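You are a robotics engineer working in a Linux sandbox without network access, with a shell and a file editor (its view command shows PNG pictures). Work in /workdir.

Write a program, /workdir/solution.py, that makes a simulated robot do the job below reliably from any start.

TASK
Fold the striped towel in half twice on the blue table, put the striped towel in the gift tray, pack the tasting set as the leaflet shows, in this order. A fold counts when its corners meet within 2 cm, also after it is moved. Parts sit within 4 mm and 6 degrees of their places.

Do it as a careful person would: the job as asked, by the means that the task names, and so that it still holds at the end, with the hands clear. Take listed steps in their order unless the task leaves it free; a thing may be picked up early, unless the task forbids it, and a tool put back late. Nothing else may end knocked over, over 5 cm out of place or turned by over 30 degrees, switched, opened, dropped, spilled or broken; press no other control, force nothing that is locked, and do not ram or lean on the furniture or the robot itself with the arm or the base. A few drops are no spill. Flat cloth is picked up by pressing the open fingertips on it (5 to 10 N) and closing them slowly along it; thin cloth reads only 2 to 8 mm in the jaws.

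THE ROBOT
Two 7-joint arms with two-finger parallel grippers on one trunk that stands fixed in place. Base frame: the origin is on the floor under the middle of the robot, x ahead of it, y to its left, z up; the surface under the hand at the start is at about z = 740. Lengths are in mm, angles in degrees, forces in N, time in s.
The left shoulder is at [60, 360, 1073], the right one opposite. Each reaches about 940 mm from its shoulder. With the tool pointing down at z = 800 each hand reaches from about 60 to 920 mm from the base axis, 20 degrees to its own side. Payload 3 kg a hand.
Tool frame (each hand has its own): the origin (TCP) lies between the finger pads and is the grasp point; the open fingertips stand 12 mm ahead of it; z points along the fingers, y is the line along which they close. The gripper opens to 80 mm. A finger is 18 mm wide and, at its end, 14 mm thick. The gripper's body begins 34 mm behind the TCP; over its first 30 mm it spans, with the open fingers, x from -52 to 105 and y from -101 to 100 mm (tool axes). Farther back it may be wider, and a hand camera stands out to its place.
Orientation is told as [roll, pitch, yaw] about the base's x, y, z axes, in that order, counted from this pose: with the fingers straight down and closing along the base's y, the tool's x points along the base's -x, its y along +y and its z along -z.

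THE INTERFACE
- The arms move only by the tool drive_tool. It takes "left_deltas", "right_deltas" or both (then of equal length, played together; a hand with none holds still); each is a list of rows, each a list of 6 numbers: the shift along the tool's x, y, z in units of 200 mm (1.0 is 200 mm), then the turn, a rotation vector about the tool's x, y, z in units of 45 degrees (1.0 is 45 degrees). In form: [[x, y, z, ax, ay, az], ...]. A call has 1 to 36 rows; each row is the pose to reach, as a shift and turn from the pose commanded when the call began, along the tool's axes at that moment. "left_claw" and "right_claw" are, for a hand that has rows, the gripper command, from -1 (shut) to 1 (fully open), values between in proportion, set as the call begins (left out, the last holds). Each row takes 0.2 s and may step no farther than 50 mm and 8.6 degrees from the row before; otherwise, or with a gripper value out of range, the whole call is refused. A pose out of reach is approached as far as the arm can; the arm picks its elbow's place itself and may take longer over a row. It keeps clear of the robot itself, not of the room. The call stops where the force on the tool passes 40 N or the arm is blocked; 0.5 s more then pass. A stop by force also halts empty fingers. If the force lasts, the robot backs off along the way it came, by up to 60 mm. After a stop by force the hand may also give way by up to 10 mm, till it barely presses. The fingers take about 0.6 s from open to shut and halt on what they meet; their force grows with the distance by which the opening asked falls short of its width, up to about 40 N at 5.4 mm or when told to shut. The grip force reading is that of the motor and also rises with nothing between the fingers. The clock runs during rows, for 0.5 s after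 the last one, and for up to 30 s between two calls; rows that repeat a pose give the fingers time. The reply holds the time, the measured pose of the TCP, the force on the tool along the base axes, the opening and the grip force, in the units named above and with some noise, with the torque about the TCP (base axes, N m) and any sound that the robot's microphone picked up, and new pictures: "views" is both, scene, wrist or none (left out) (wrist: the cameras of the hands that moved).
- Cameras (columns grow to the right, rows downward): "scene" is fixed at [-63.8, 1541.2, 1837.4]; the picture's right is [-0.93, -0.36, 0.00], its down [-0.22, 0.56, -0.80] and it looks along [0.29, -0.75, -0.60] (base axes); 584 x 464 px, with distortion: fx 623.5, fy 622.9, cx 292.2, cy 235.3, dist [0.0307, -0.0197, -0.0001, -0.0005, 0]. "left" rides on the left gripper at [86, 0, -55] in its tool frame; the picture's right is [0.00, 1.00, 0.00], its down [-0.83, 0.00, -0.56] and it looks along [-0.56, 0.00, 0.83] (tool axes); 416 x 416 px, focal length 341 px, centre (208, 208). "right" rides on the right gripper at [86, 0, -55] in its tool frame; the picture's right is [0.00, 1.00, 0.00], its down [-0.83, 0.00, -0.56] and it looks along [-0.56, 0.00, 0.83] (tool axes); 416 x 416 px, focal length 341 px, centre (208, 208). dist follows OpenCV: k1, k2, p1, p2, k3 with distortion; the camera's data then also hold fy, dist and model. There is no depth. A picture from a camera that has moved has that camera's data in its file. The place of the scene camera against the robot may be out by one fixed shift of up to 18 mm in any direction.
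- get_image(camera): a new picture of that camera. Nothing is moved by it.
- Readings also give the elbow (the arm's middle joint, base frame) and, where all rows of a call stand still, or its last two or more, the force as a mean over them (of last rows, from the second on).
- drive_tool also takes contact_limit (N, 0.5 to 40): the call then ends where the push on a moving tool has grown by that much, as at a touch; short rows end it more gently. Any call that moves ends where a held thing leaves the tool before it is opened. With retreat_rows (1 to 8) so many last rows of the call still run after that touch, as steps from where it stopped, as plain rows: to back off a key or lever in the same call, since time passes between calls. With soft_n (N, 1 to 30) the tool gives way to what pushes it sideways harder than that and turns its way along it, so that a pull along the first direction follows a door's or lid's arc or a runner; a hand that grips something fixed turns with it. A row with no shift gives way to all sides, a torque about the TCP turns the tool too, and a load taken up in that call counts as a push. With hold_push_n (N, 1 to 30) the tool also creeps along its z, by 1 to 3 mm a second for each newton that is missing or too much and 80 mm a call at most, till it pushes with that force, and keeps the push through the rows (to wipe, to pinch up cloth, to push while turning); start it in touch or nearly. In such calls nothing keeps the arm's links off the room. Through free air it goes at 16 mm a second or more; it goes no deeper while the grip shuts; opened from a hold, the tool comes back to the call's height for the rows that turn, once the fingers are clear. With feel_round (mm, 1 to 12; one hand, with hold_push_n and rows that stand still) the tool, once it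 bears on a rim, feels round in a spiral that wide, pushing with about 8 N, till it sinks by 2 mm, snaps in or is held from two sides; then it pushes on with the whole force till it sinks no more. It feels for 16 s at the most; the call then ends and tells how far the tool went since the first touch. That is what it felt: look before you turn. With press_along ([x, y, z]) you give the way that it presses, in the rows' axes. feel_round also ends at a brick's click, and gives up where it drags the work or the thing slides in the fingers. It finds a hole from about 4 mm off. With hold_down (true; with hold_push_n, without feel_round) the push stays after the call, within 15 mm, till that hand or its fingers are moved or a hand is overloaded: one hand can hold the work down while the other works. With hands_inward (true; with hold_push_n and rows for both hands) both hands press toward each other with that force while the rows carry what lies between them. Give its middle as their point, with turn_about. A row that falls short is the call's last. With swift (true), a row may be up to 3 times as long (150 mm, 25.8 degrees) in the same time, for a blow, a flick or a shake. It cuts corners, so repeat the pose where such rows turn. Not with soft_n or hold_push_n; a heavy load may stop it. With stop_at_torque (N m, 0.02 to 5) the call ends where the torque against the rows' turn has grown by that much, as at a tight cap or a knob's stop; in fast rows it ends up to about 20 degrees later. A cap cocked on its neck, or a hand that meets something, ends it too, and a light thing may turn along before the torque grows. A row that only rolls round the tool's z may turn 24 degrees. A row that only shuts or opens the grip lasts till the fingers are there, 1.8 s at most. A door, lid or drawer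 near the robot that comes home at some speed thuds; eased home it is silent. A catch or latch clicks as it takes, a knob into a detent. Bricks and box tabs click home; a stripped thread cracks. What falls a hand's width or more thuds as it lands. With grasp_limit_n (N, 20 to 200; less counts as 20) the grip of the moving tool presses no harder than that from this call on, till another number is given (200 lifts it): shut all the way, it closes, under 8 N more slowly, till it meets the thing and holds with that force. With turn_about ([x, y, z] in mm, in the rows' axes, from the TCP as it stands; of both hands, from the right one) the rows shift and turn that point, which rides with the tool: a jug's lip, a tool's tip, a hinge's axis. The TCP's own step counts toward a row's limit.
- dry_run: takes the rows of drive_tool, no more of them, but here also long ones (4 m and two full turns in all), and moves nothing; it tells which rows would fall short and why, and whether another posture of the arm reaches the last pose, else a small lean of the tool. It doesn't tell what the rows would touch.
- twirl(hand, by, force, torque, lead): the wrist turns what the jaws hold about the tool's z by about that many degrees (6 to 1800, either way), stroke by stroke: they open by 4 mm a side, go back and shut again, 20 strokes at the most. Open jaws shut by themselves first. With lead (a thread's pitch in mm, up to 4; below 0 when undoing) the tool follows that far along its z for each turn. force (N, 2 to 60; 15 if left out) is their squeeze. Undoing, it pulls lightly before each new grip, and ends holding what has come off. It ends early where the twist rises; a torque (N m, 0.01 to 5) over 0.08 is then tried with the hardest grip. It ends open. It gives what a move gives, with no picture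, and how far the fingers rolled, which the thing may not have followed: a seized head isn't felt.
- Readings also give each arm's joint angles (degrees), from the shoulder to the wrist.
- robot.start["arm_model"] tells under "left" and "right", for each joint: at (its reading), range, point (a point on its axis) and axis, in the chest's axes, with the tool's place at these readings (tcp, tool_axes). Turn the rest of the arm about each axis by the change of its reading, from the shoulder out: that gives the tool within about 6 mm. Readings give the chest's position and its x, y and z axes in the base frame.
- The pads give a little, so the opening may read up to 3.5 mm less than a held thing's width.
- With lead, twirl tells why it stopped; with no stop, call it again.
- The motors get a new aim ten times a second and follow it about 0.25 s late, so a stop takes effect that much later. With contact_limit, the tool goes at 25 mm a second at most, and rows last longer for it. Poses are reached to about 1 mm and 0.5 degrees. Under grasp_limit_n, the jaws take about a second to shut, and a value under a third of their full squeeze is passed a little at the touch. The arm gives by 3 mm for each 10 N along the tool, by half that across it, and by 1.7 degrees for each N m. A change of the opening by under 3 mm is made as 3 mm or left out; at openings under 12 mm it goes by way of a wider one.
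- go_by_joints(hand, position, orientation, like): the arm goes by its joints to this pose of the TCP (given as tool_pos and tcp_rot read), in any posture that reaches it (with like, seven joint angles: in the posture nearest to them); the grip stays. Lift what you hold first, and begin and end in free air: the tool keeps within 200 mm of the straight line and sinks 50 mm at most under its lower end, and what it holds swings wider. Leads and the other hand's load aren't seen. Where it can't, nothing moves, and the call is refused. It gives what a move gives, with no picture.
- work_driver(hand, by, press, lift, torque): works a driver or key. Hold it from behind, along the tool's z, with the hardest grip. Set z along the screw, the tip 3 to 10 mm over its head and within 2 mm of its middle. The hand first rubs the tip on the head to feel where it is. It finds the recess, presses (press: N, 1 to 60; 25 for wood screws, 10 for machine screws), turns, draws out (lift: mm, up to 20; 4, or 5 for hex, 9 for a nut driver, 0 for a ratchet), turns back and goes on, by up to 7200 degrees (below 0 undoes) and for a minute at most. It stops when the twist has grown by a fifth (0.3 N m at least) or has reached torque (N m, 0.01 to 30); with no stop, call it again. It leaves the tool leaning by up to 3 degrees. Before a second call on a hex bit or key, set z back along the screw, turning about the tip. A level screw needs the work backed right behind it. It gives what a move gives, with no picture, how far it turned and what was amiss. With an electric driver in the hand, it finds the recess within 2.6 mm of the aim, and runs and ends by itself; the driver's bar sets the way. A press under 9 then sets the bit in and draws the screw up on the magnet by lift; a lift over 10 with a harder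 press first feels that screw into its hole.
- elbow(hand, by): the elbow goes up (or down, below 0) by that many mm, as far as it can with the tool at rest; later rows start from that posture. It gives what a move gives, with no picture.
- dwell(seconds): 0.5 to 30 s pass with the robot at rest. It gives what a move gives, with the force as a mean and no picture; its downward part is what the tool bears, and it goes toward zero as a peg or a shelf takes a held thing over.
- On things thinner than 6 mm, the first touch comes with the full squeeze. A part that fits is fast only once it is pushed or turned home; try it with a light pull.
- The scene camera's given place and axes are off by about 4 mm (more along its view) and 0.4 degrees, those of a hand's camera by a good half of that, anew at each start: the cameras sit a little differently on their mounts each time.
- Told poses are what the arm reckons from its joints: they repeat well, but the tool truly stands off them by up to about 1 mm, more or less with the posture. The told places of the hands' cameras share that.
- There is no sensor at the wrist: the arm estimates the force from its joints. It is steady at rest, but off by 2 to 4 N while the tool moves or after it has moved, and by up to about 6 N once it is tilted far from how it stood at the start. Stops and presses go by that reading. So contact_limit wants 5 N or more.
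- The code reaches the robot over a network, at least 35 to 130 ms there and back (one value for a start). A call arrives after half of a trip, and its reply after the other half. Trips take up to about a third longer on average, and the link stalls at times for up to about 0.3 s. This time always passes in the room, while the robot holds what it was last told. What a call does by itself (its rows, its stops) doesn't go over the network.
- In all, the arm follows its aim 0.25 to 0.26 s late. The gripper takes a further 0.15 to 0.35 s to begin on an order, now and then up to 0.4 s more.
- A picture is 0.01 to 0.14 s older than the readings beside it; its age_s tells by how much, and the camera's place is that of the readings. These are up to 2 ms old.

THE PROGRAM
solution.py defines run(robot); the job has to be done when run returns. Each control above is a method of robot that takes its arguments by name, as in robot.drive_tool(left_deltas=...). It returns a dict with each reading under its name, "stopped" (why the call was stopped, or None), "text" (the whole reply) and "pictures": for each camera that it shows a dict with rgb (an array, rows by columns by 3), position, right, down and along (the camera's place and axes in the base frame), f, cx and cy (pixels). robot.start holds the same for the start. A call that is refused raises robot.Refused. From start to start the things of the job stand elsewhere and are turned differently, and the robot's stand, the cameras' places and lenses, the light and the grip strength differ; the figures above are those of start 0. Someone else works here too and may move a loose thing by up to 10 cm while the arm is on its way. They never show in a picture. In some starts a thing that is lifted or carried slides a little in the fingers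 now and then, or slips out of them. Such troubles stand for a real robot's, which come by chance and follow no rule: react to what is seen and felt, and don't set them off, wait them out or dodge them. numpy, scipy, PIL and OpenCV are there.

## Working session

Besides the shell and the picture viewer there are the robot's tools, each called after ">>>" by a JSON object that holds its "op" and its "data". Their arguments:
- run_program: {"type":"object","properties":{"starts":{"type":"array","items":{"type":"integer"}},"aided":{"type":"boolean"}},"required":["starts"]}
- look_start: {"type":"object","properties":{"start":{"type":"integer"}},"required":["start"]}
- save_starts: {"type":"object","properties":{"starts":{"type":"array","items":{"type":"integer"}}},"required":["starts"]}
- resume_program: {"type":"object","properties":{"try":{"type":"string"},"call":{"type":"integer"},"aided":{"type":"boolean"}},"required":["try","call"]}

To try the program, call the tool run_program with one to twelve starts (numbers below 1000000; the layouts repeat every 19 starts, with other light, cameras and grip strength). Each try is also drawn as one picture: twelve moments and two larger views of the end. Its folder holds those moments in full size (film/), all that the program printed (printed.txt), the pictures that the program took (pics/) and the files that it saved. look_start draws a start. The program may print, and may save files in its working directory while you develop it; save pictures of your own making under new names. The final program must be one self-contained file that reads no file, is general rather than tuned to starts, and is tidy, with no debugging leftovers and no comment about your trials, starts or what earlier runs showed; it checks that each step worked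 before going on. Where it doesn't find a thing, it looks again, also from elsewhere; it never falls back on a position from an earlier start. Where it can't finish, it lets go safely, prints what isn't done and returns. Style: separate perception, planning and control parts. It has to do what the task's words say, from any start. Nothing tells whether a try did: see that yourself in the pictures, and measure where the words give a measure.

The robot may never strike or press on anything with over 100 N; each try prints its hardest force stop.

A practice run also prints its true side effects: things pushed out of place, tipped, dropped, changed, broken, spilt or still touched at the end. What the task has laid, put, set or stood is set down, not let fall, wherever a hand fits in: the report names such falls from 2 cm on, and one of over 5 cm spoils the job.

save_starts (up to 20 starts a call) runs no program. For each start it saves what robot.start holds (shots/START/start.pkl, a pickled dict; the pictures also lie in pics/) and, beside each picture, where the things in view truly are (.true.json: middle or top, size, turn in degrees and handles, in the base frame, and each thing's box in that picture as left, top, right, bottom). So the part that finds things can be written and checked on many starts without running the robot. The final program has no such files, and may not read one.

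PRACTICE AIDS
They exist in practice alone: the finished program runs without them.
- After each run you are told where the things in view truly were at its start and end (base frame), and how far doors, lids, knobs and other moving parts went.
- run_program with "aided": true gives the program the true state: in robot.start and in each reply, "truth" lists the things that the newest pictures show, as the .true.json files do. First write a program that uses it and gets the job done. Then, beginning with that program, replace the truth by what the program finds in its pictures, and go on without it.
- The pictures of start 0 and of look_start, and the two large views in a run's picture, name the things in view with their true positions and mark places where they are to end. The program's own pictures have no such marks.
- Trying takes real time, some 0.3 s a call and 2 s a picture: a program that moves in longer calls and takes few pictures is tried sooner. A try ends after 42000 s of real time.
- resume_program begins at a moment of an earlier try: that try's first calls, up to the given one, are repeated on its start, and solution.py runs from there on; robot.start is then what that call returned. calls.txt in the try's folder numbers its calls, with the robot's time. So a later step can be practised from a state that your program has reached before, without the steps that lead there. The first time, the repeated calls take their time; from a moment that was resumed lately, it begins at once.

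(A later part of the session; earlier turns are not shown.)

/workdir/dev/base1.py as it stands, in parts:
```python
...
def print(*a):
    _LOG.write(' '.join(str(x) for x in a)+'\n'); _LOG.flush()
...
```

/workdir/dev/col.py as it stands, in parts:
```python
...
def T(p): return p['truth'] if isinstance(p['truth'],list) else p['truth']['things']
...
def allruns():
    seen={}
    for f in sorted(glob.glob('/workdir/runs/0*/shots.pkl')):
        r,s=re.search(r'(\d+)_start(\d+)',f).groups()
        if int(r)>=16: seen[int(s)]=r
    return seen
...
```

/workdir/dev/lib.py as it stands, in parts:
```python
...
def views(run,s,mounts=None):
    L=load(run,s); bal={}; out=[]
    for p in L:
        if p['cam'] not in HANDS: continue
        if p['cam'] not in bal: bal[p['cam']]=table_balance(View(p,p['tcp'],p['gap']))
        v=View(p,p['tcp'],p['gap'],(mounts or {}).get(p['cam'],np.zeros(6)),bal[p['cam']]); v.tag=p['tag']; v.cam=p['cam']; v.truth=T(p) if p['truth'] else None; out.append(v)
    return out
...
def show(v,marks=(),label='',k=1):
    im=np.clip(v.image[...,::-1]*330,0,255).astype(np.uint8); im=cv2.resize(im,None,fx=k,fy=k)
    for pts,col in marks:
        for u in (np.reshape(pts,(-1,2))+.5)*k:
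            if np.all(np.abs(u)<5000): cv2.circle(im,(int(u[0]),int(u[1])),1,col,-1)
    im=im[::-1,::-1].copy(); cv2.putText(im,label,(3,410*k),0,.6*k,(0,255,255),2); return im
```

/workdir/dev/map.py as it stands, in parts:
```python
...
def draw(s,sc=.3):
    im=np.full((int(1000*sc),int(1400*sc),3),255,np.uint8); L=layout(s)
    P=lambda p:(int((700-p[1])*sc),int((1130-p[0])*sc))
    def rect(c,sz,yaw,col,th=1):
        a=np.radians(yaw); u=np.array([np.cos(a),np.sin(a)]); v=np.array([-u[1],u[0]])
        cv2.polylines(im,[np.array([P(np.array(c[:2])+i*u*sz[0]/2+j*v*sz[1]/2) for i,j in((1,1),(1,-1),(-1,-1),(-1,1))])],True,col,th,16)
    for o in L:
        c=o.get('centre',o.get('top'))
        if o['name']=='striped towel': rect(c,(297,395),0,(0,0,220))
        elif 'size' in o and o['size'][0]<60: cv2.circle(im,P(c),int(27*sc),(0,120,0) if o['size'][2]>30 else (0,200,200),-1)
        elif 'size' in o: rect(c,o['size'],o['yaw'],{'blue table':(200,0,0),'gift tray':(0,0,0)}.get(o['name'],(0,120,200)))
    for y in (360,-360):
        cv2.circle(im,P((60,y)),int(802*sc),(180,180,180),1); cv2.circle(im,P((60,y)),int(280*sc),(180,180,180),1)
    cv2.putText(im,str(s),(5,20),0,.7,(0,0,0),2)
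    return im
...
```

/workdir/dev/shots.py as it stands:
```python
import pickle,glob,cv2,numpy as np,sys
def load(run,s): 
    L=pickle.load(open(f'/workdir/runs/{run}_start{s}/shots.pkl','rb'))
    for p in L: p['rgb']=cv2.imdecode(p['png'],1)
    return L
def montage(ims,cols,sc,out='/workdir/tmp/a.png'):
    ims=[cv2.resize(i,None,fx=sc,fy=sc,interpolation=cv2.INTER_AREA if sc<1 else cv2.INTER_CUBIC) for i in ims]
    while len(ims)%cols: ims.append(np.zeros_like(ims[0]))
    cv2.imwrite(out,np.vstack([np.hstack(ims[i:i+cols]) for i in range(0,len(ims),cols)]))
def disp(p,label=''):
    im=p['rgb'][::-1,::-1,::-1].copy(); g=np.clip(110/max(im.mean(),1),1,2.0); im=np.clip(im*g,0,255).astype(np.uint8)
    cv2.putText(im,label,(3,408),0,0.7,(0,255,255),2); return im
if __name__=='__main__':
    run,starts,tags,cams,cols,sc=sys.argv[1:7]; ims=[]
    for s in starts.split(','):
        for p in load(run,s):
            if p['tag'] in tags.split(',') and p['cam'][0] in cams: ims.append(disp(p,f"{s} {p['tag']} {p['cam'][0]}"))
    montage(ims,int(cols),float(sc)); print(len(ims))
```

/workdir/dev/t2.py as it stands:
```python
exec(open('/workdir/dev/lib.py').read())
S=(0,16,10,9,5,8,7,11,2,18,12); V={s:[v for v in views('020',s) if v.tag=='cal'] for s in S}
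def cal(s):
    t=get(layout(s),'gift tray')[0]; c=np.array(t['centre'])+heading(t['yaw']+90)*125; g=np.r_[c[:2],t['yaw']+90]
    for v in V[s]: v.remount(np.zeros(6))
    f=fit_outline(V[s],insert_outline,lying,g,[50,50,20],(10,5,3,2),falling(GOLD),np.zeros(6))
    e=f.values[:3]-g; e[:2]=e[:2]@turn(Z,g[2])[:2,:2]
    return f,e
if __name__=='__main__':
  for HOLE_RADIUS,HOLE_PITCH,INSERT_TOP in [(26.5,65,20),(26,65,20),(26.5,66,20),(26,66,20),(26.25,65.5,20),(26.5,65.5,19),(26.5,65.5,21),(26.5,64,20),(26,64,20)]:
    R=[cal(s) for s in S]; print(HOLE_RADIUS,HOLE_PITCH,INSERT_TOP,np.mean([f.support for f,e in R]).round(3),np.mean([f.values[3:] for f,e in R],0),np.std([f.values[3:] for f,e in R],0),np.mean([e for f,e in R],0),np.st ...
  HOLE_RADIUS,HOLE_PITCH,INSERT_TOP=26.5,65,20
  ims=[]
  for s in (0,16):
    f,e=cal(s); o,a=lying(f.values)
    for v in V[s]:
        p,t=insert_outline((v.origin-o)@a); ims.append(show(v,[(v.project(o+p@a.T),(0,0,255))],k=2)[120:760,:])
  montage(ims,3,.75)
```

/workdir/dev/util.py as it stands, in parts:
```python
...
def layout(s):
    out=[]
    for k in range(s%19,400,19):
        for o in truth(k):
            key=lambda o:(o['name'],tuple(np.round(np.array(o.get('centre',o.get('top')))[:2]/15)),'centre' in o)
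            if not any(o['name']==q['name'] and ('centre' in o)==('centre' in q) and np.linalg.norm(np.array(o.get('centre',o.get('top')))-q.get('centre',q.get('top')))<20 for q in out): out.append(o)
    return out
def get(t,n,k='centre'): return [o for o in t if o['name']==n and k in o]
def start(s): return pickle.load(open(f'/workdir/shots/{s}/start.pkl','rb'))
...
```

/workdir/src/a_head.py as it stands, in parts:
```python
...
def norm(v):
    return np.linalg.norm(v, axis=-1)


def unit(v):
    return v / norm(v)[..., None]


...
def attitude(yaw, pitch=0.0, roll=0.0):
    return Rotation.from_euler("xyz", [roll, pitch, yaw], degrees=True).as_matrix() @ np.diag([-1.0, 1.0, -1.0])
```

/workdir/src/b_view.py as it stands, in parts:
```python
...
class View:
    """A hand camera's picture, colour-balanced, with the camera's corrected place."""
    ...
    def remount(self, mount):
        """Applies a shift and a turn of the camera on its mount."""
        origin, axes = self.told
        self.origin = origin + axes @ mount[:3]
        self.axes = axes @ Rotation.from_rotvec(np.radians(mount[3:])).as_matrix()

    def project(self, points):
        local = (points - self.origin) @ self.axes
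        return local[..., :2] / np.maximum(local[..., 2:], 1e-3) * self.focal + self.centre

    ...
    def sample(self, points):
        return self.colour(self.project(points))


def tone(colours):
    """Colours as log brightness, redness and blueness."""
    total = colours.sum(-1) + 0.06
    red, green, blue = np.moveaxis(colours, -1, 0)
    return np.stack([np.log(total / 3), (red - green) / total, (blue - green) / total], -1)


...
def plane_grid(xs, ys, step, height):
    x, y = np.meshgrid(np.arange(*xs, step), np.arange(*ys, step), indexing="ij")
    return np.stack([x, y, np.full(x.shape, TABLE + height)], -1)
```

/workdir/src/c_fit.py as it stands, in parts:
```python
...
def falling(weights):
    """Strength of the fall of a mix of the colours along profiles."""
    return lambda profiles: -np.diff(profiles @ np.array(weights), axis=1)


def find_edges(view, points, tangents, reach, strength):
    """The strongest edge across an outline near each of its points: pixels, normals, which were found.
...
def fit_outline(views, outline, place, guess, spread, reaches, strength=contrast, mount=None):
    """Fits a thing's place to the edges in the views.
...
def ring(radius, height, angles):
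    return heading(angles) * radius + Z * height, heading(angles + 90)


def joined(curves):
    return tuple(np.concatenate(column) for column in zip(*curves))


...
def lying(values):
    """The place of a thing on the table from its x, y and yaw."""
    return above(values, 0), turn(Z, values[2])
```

View /workdir/tmp/a.png

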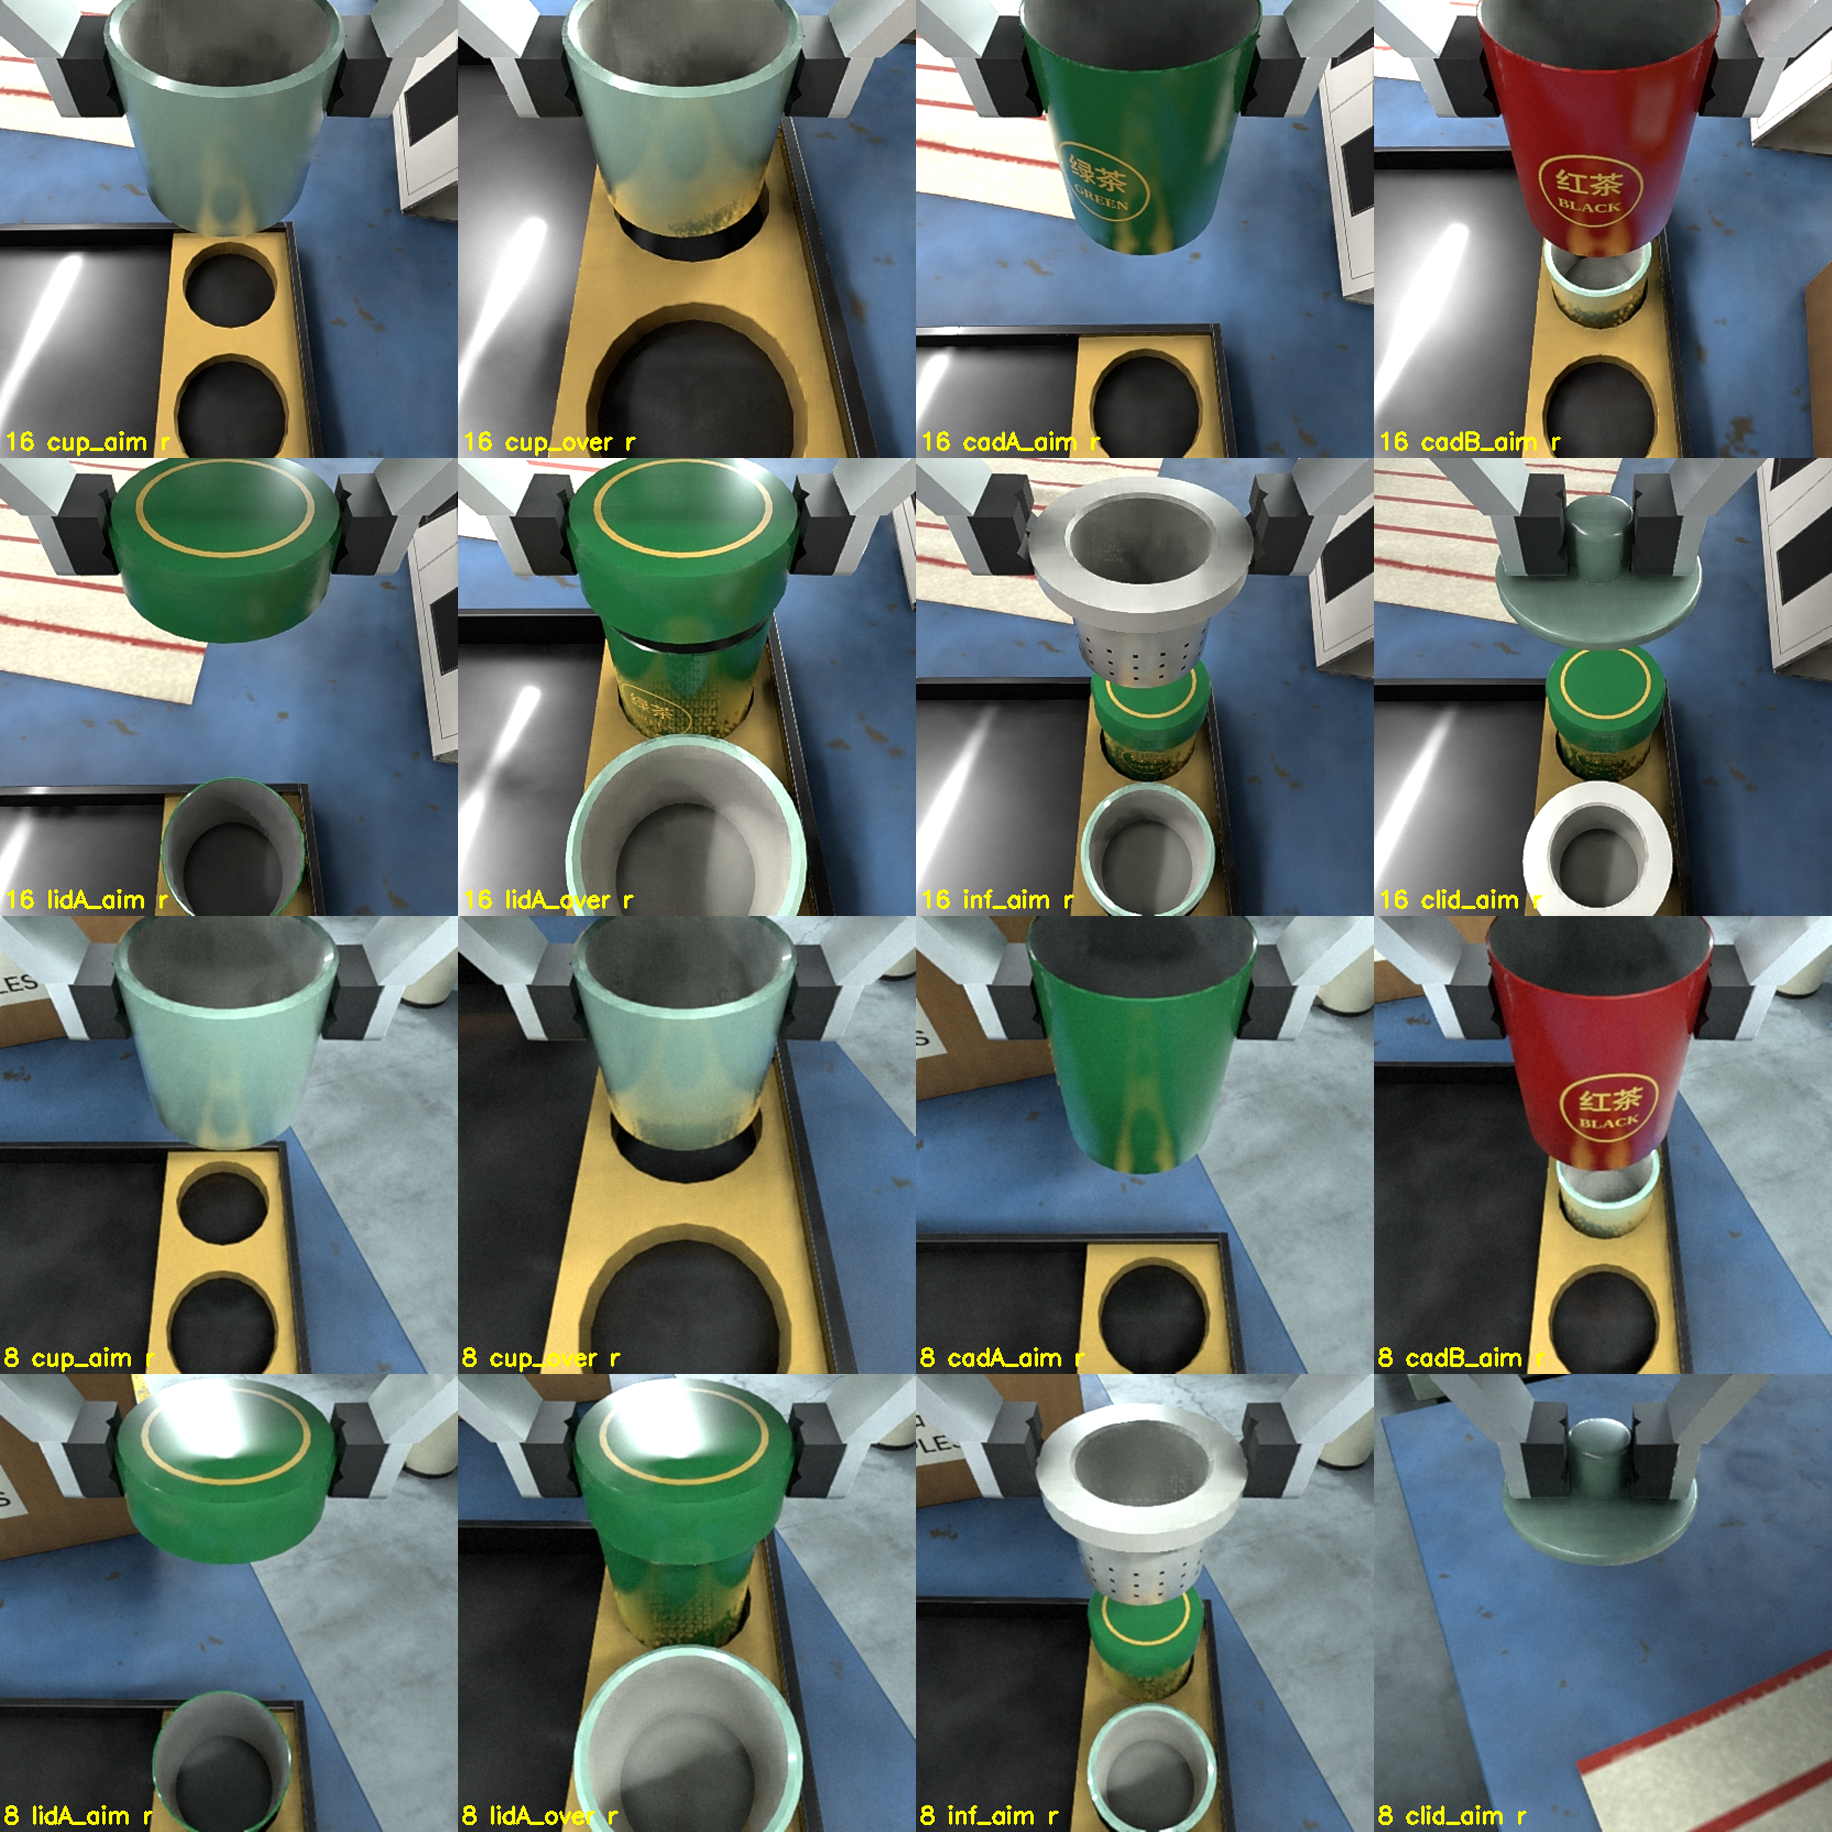

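```bash
cd /workdir; cat > src/d_tray.py <<'E'


# ---------------------------------------------------------------- the tray

HOLE_RADIUS, HOLE_PITCH, INSERT_TOP, TRAY_FLOOR = 26.5, 65.0, 20.0, 5.0
GOLD = (0.6, 0.4, -0.7)


def hole_outline(eye, offsets=(0.0,)):
    """The rims of holes along the y axis, but for where a thin strip of their wall blurs them."""
    points, tangents = ring(HOLE_RADIUS, INSERT_TOP, np.arange(0, 360, 5.0))
    curves = []
    for offset in offsets:
        rays = unit(points + Y * offset - eye)
        wall = (rays * np.cross(tangents, Z)).sum(1) * (INSERT_TOP - TRAY_FLOOR)
        sharp = (wall < 0.3) | (wall > 0.011 * norm(eye))
        curves.append((points[sharp] + Y * offset, -tangents[sharp]))
    return joined(curves)


def insert_outline(eye):
    return hole_outline(eye, (-HOLE_PITCH, 0.0, HOLE_PITCH))
E
cat > dev/t3.py <<'E'
exec(open('/workdir/dev/t2.py').read().split("if __name__")[0])
G=np.array([26.5,26.5,65,65,20,0.])
F={s:cal(s)[0].values for s in S}
ang=np.arange(0,360,5.)
def model(G,keep):
    P=np.concatenate([ring(r,G[4],ang)[0]+Y*o+X*dx for r,o,dx in((G[0],-G[2],0),(G[1],0,G[5]),(G[0],G[3],0))]); return P[keep]
for it in range(3):
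    M=[]
    for s in S:
        o,a=lying(F[s])
        for v in V[s]:
            v.remount(F[s][3:]); eye=(v.origin-o)@a; P=model(G,slice(None)); Tn=np.tile(ring(1,0,ang)[1],(3,1))
            wall=(unit(P-eye)*np.cross(Tn,Z)).sum(1)*15; sharp=(wall<.3)|(wall>.011*norm(eye))
            px,n,f,_=find_edges(v,o+P@a.T,-Tn@a.T,2,falling(GOLD)); k=f&sharp; M.append((s,v,k,px[k],n[k]))
    def res(x,raw=False):
        G=x[:6]; out=[]
        for j,(s,v,k,px,n) in enumerate(M):
            f=x[6+9*S.index(s):][:9]; v.remount(f[3:]); o,a=lying(f); o=o+x[6+9*len(S)+3*j:][:3]
            e=((v.project(o+model(G,k)@a.T)-px)*n).sum(1); out.append(e if raw else e/np.sqrt(1+(e/.7)**2)/1.)
        if raw: return out
        return np.concatenate(out+[x[6+9*i+3:][:6]/MOUNT_SPREAD for i in range(len(S))]+[x[6+9*len(S):]/.3])
    x=least_squares(res,np.concatenate([G]+[F[s] for s in S]+[np.zeros(3*len(M))]),method='lm').x
    G=x[:6]; F={s:x[6+9*i:][:9] for i,s in enumerate(S)}
    print(G,np.concatenate(res(x,True)).std(),x[6+9*len(S):].reshape(-1,3).std(0))
A=np.array([F[s][3:] for s in S]); print(A); print(A.mean(0),A.std(0))
E
time python dev/t3.py
```

```text
[26.05 26.05 65.48 65.53 21.06  0.02] 0.2342901946552795 [0.18 0.17 0.14]
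[26.01 26.01 65.42 65.48 21.46  0.03] 0.2092487310864795 [0.21 0.19 0.15]
[26.   26.   65.4  65.46 21.53  0.02] 0.20878458606967346 [0.22 0.19 0.15]
[[-1.42 -0.23 -3.   -0.    0.17  0.06]
 [-0.6   1.47  5.32  0.04 -0.03 -0.01]
 [-0.7   1.29 -2.87  0.01 -0.05 -0.01]
 [ 1.57  0.76  6.16  0.01 -0.02 -0.02]
 [-2.58  3.62 -3.05 -0.05  0.01 -0.02]
 [-2.22  1.59  0.91 -0.03  0.04 -0.13]
 [-0.02  0.49 -2.59  0.08 -0.07 -0.02]
 [-0.06  3.61  1.68 -0.15  0.03  0.01]
 [-1.32  2.14  1.71 -0.07 -0.08  0.03]
 [ 0.31  0.81  3.02  0.06 -0.    0.02]
 [ 0.1   0.05 -1.32  0.15  0.01  0.  ]]
[-0.63  1.42  0.54  0.   -0.   -0.01] [1.14 1.23 3.22 0.08 0.06 0.05]
real	0m26.435s
user	0m26.441s
sys	0m0.448s
```

```bash
cd /workdir; sed -i 's/^MOUNT_SPREAD = .*/MOUNT_SPREAD = np.array([1.4, 1.4, 3.0, 0.15, 0.15, 0.15])/' src/c_fit.py; sed -i 's/= 26.5, 65.0, 20.0, 5.0/= 26.0, 65.4, 21.0, 5.0/' src/d_tray.py
cat > dev/t4.py <<'E'
exec(open('/workdir/dev/lib.py').read())
A=allruns(); print(A)
print([ (s,[(o['top'],o['size'],o['yaw']) for o in get(layout(s),'blue table','top')][0]) for s in range(19)])
ims=[]
for s,r in list(A.items())[:18]:
    V=[v for v in views(r,s) if v.tag=='survey']
    G=plane_grid((150,1000),(-750,750),4,0)
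    T_=[tone(v.sample(G)) for v in V]
    b=np.fmax(*[t[...,2]-t[...,1] for t in T_])
    im=cv2.applyColorMap(np.uint8(np.clip(np.nan_to_num(b,nan=-1)*700+60,0,255)),cv2.COLORMAP_TURBO)[::-1,::-1].copy(); cv2.putText(im,str(s),(3,20),0,.6,(255,255,255),2); ims.append(im)
montage(ims,4,1.1)
E
python dev/t4.py
```

```text
{0: '020', 1: '016', 11: '020', 13: '020', 14: '019', 19: '018', 2: '020', 3: '016', 38: '018', 57: '018', 8: '020', 9: '020', 10: '020', 18: '020', 27: '018', 46: '018', 12: '020', 16: '020', 5: '020', 7: '020'}Traceback (most recent call last):
  File "/workdir/dev/t4.py", line 3, in <module>
    print([ (s,[(o['top'],o['size'],o['yaw']) for o in get(layout(s),'blue table','top')][0]) for s in range(19)])
               ~~~~~~~~~~~~~~~~~~~~~~~~~~~~~~~~~~~~~~~~~~~~~~~~~~~~~~~~~~~~~~~~~~~~~~~~~~^^^
IndexError: list index out of range
```

View /workdir/tmp/a.png

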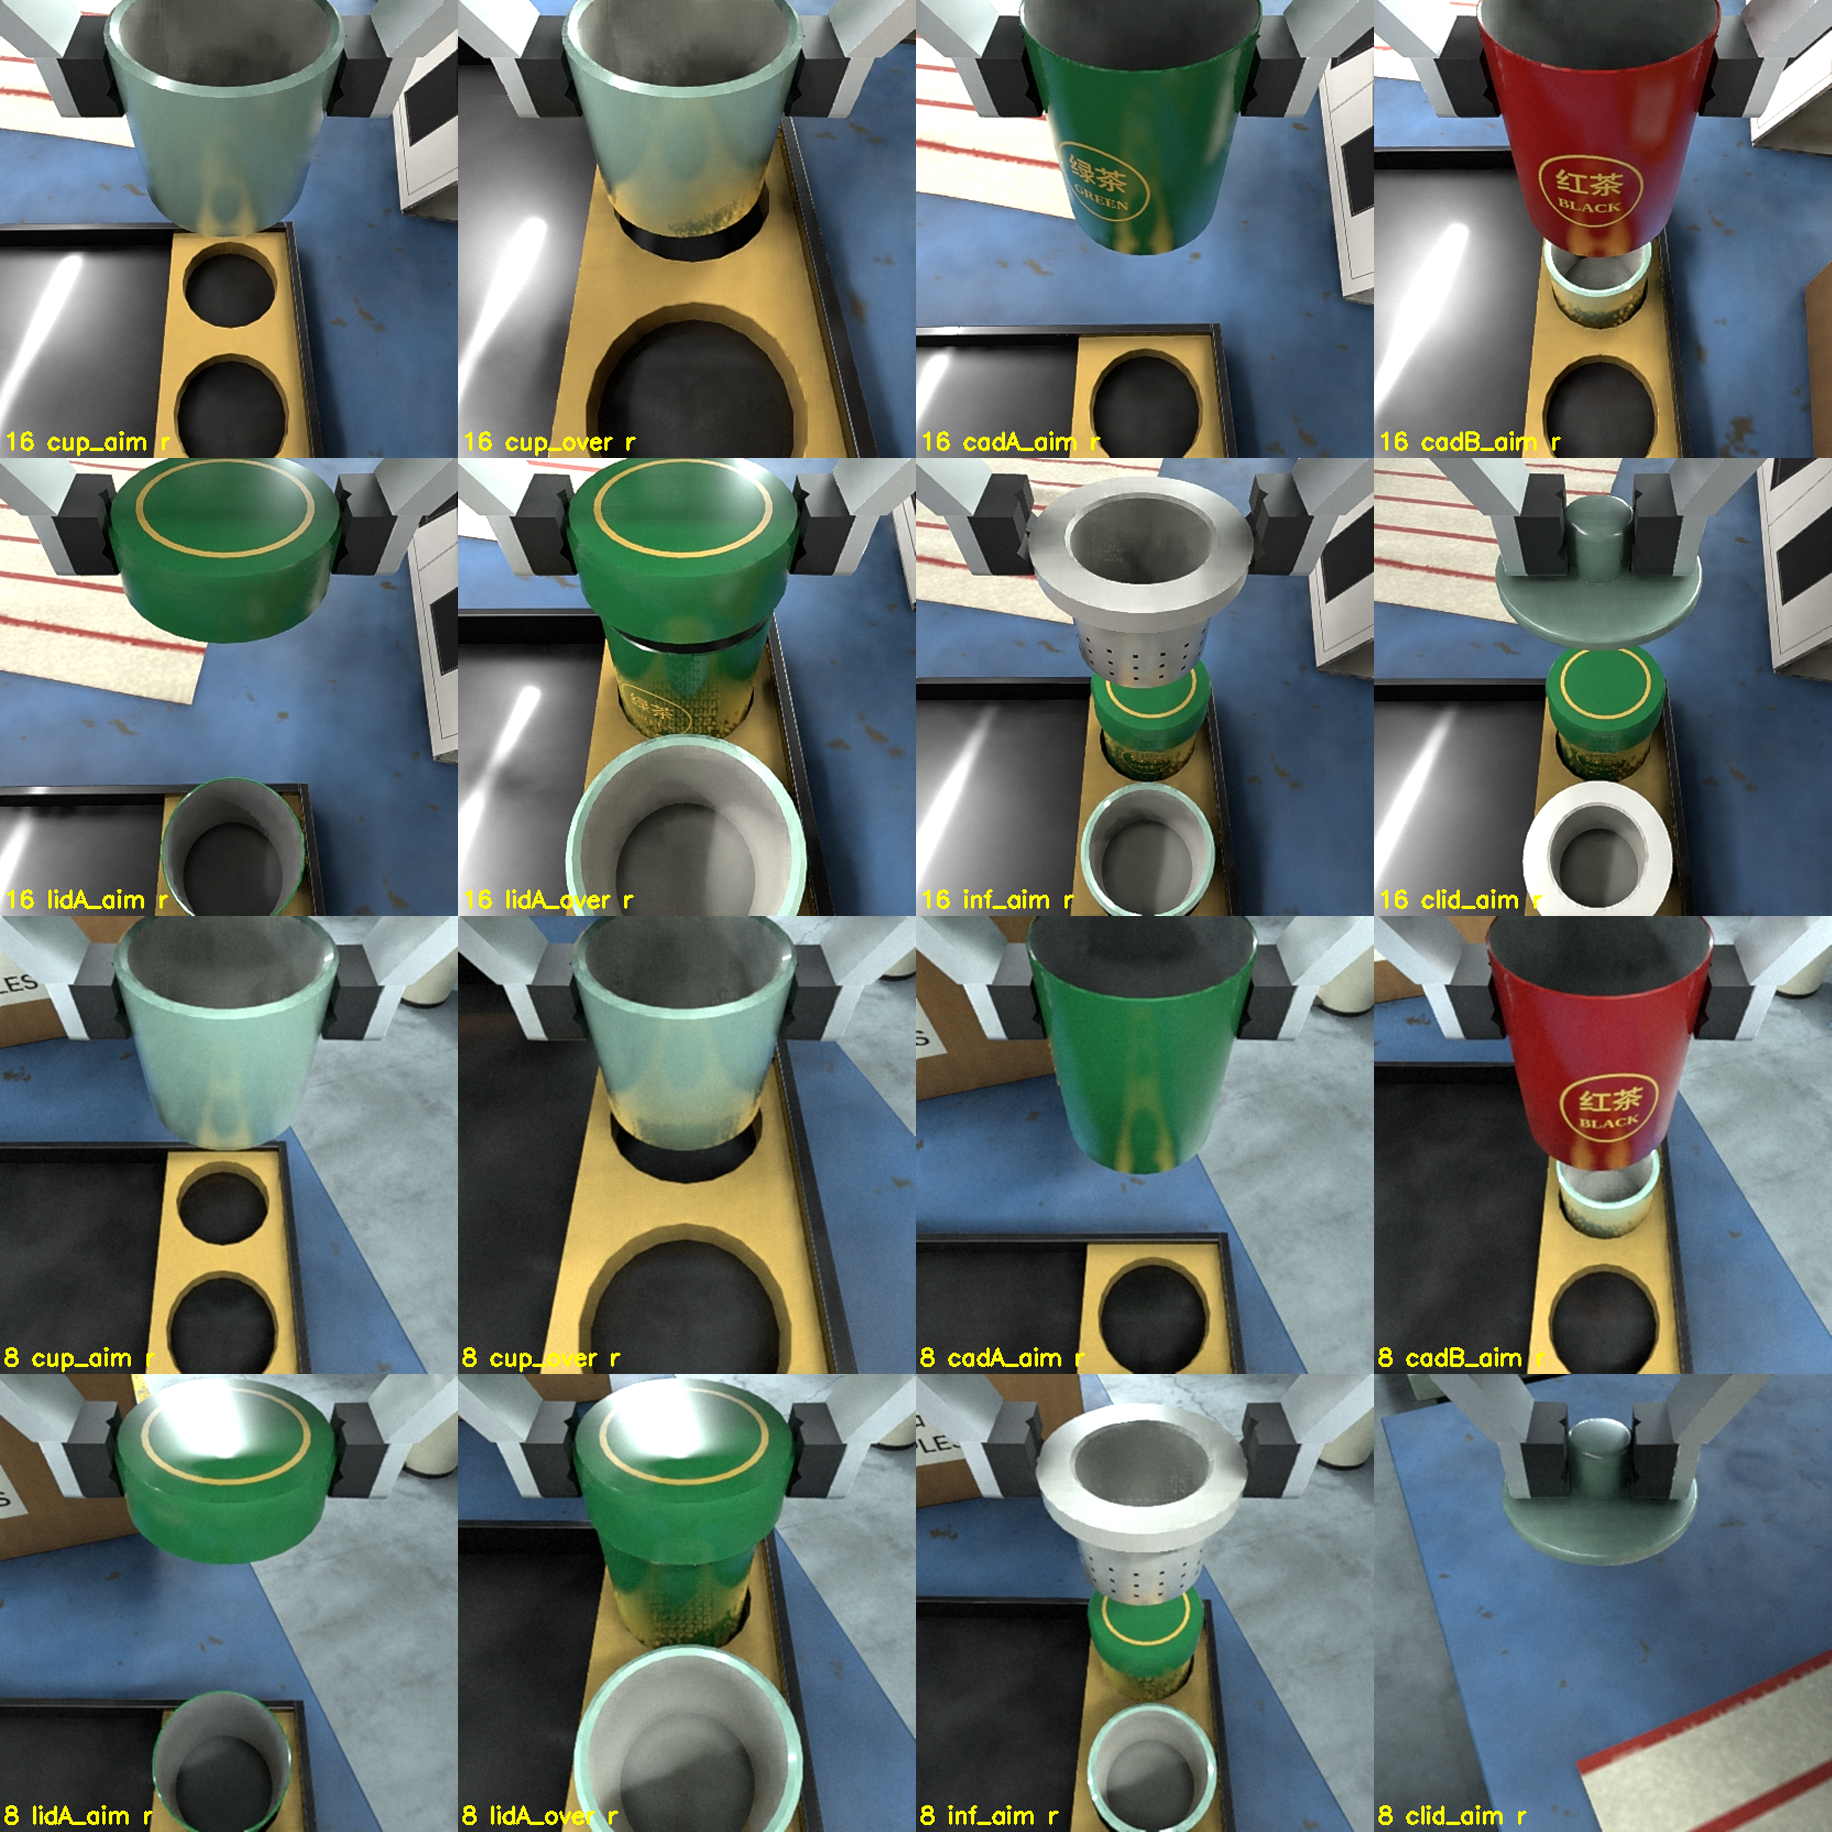

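```bash
cd /workdir; sed -i "s/^print(\[ (s.*/print([(s,o['top'][:2],o['size'],o['yaw']) for s in range(19) for o in get(layout(s),'blue table','top')])/; s/^A=allruns(); print(A)/A=allruns()/" dev/t4.py; python dev/t4.py && echo ok
```

```text
[(0, [590.0, 10.0], [1180.0, 680.0], -90.0), (1, [590.0, -140.0], [1180.0, 680.0], -90.0), (2, [690.0, 60.0], [1180.0, 680.0], -90.0), (3, [640.0, -90.0], [1180.0, 680.0], -90.0), (4, [690.0, -90.0], [1180.0, 680.0], -90.0), (5, [590.0, 10.0], [1180.0, 680.0], -90.0), (6, [690.0, -90.0], [1180.0, 680.0], -90.0), (7, [640.0, -40.0], [1180.0, 680.0], -90.0), (8, [640.0, 10.0], [1180.0, 680.0], -90.0), (9, [640.0, 10.0], [1180.0, 680.0], -90.0), (11, [590.0, 60.0], [1180.0, 680.0], -90.0), (13, [740.0, -140.0], [1180.0, 680.0], -90.0), (14, [590.0, -40.0], [1180.0, 680.0], -90.0), (15, [590.0, -140.0], [1180.0, 680.0], -90.0), (17, [690.0, -140.0], [1180.0, 680.0], -90.0), (18, [740.0, 60.0], [1180.0, 680.0], -90.0)]
ok
```

View /workdir/tmp/a.png

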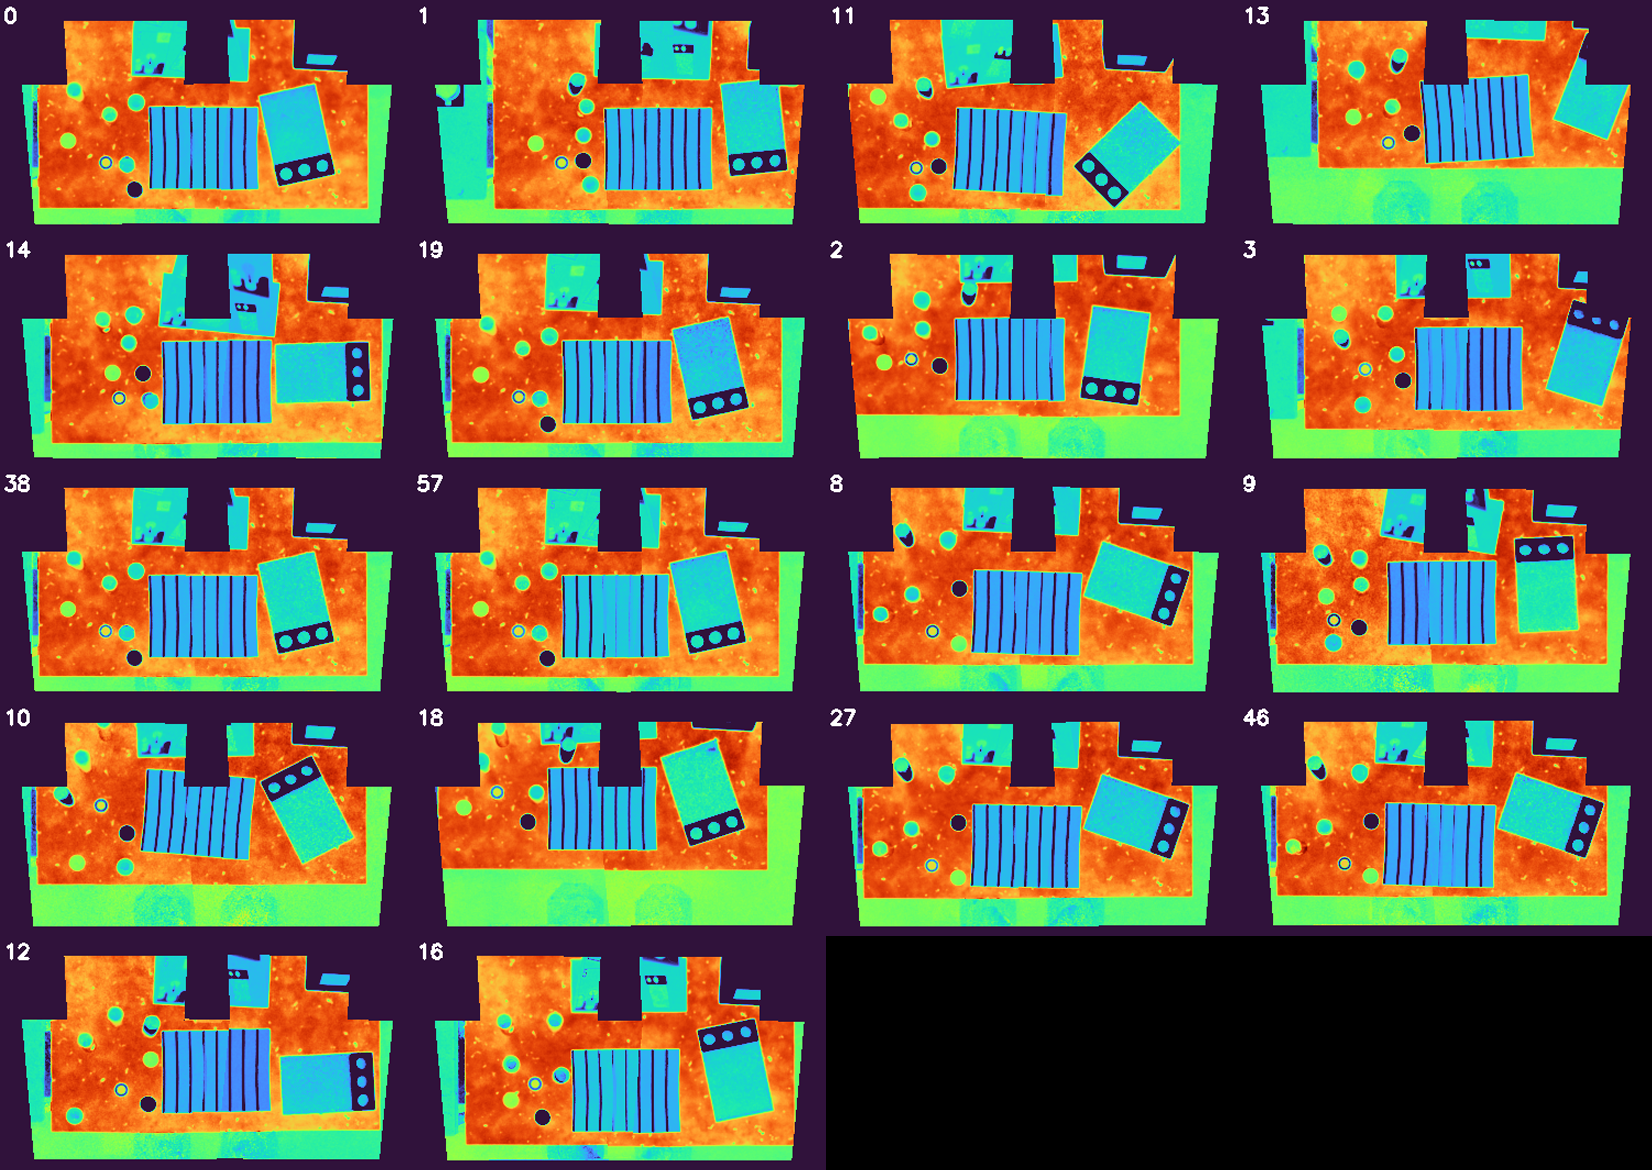

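```bash
cd /workdir; cat > dev/t5.py <<'E'
exec(open('/workdir/dev/lib.py').read())
ims=[]
for s,tag,i in ((10,'cal',1),(9,'cup_done',0),(8,'lidA_pressed',0),(0,'survey',1)):
    p=[p for p in load('020',s) if p['tag']==tag][i]; v=View(p,p['tcp'],p['gap']); o,R=v.tool; k=4
    im=cv2.resize(np.clip(p['rgb'][...,::-1]*(100/p['rgb'].mean()),0,255).astype(np.uint8),None,fx=k,fy=k,interpolation=cv2.INTER_CUBIC)
    for sg in(1,-1):
        g=v.gap/2
        for a,b in(((9,g,12),(9,g+14,12)),((9,g,12),(-9,g,12)),((9,g+14,12),(9,g+14,-10)),((-9,g,12),(-9,g,-10))):
            for u in v.project(o+(np.linspace(a,b,5)*[1,sg,1])@R.T): cv2.circle(im,tuple(((u+.5)*k).astype(int).tolist()),2,(0,0,255),-1)
    ims.append(im[::-1,::-1][:560].copy()); print(v.gap)
montage(ims,1,.8)
E
python dev/t5.py
```

```text
79.9
66.0
66.5
80.0
```

View /workdir/tmp/a.png

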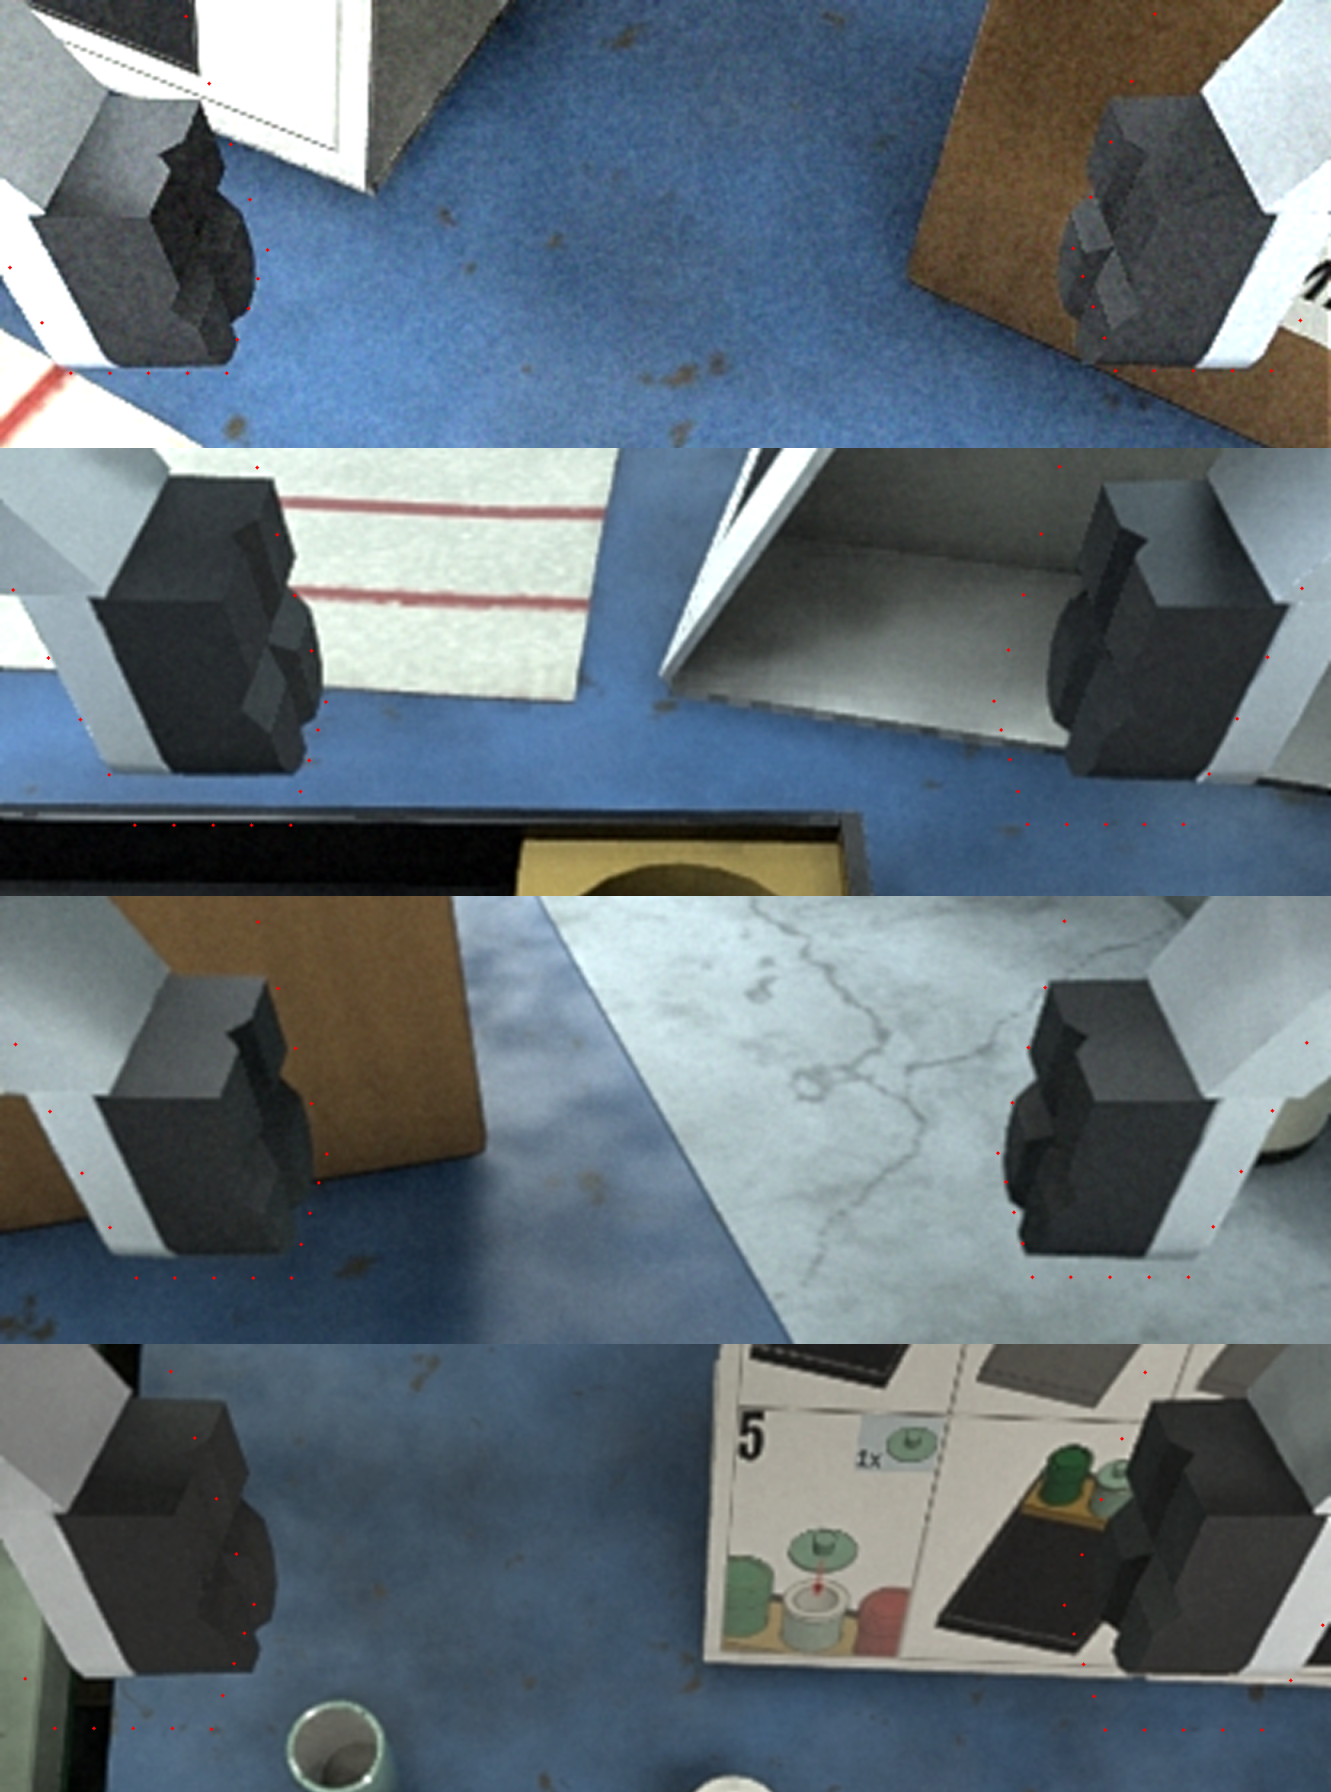

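```bash
cd /workdir; cat > dev/t6.py <<'E'
exec(open('/workdir/dev/lib.py').read())
import copy
def intool(v):
    w=copy.copy(v); p,R=v.tool; w.told=(R.T@(v.told[0]-p),R.T@v.told[1]); w.g=v.gap/2; w.gap=999; w.remount(np.zeros(6)); return w
S=sorted(int(x) for x in os.listdir('shots')); V=[]
for s in S:
    st=start(s)
    for h in HANDS:
        p=st['pictures'][h]; r=st[h+'_tcp_rot']; v=View(p,(np.array(st[h+'_tool_pos']),attitude(r[2],r[1],r[0])),st[h+'_finger_gap'],balance=1/300); V.append(intool(v))
def line(a,b,n=12):
    a,b=np.array(a,float),np.array(b,float); return np.linspace(a,b,n),np.tile(unit(b-a),(n,1))
def model(G):
    a0,a1,b0,b1,zt=G; out=[]
    for sg in(1,-1):
        m=np.array([1,sg,1])
        for p,q in(((9,40+a0,9),(9,40+a1,-5)),((7,40+b0,zt),(-7,40+b1,zt))):
            p,q=p*m,q*m
            out.append(line(p,q) if sg<0 else line(q,p))
    return joined(out)
G=np.array([9,9,8,8,-7.])
BR=falling((1,1,1))
def fit(v,G):
    v.remount(np.zeros(6))
    return fit_outline([v],lambda eye:model(G),lambda _:(np.zeros(3),np.eye(3)),[],[],(20,10,4,2),BR,np.zeros(6))
if __name__=='__main__':
  print(len(V))
  for it in range(3):
    F=[fit(v,G) for v in V]; A=np.array([f.values for f in F]); sup=np.array([f.support for f in F])
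    print(G,np.percentile(sup,[0,10,50]),np.median(A,0),A.std(0))
    M=[]
    for v,f in zip(V,F):
        if f.support<np.percentile(sup,30): continue
        v.remount(f.values); px,n,k,_=find_edges(v,*model(G),3,BR); M.append((v,f.values,px[k],n[k],k))
    from scipy.sparse import lil_matrix
    def res(x):
        P=model(x[:5])[0]; out=[]
        for i,(v,_,px,n,k) in enumerate(M):
            m=x[5+6*i:][:6]; v.remount(m); e=((v.project(P[k])-px)*n).sum(1); out+=[e/np.sqrt(1+e**2)*2,m/MOUNT_SPREAD]
        return np.concatenate(out)
    sp=lil_matrix((sum(m[4].sum()+6 for m in M),5+6*len(M))); r=0
    for i,m in enumerate(M): n=m[4].sum()+6; sp[r:r+n,:5]=1; sp[r:r+n,5+6*i:11+6*i]=1; r+=n
    x=least_squares(res,np.concatenate([G]+[m[1] for m in M]),jac_sparsity=sp,tr_options=dict(atol=1e-10,btol=1e-10),max_nfev=30).x; G=x[:5]
  print(G)
  montage([show(v,[(v.project(model(G)[0]),(0,0,255))],k=2)[:280] for v in [V[i] for i in np.argsort(sup)[[0,1,2,3,20,50]]]],2,1)
E
time python dev/t6.py
```

```text
60
[ 9.  9.  8.  8. -7.] [0.   0.14 0.26] [-0.25  0.29 -0.79 -0.01 -0.01  0.  ] [0.85 0.35 2.09 0.01 0.02 0.01]
[  9.13   9.11  -4.41  -4.36 -18.8 ] [0.   0.   0.11] [ 0.    0.05  0.15 -0.    0.    0.  ] [0.73 0.43 1.35 0.01 0.02 0.01]
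[  9.82   9.88  -4.41  -4.36 -18.8 ] [0.   0.   0.15] [ 0.    0.09  0.27 -0.    0.    0.  ] [0.62 0.34 1.04 0.   0.01 0.01]
[ 10.61  10.64  -4.41  -4.36 -18.8 ]
real	0m7.600s
user	0m7.409s
sys	0m0.171s
```

```bash
cd /workdir; sed -i 's/line(p,q) if sg<0 else/line(p,q) if sg>0 else/' dev/t6.py; time python dev/t6.py
```

```text
60
[ 9.  9.  8.  8. -7.] [0.44 0.75 0.95] [-0.44  0.99 -0.47 -0.02 -0.01 -0.  ] [1.34 1.2  2.63 0.02 0.04 0.02]
[ 9.15  9.3   7.28  7.31 -6.16] [0.35 0.79 0.98] [-0.23  0.01  0.49 -0.   -0.01 -0.  ] [1.37 1.23 2.43 0.02 0.04 0.03]
[ 9.08  9.24  6.64  6.66 -6.46] [0.39 0.66 0.94] [-0.35  0.12  0.33 -0.   -0.01  0.  ] [1.23 1.18 2.3  0.02 0.03 0.02]
[ 9.26  9.41  6.49  6.52 -6.73]
real	0m3.976s
user	0m4.027s
sys	0m0.135s
```

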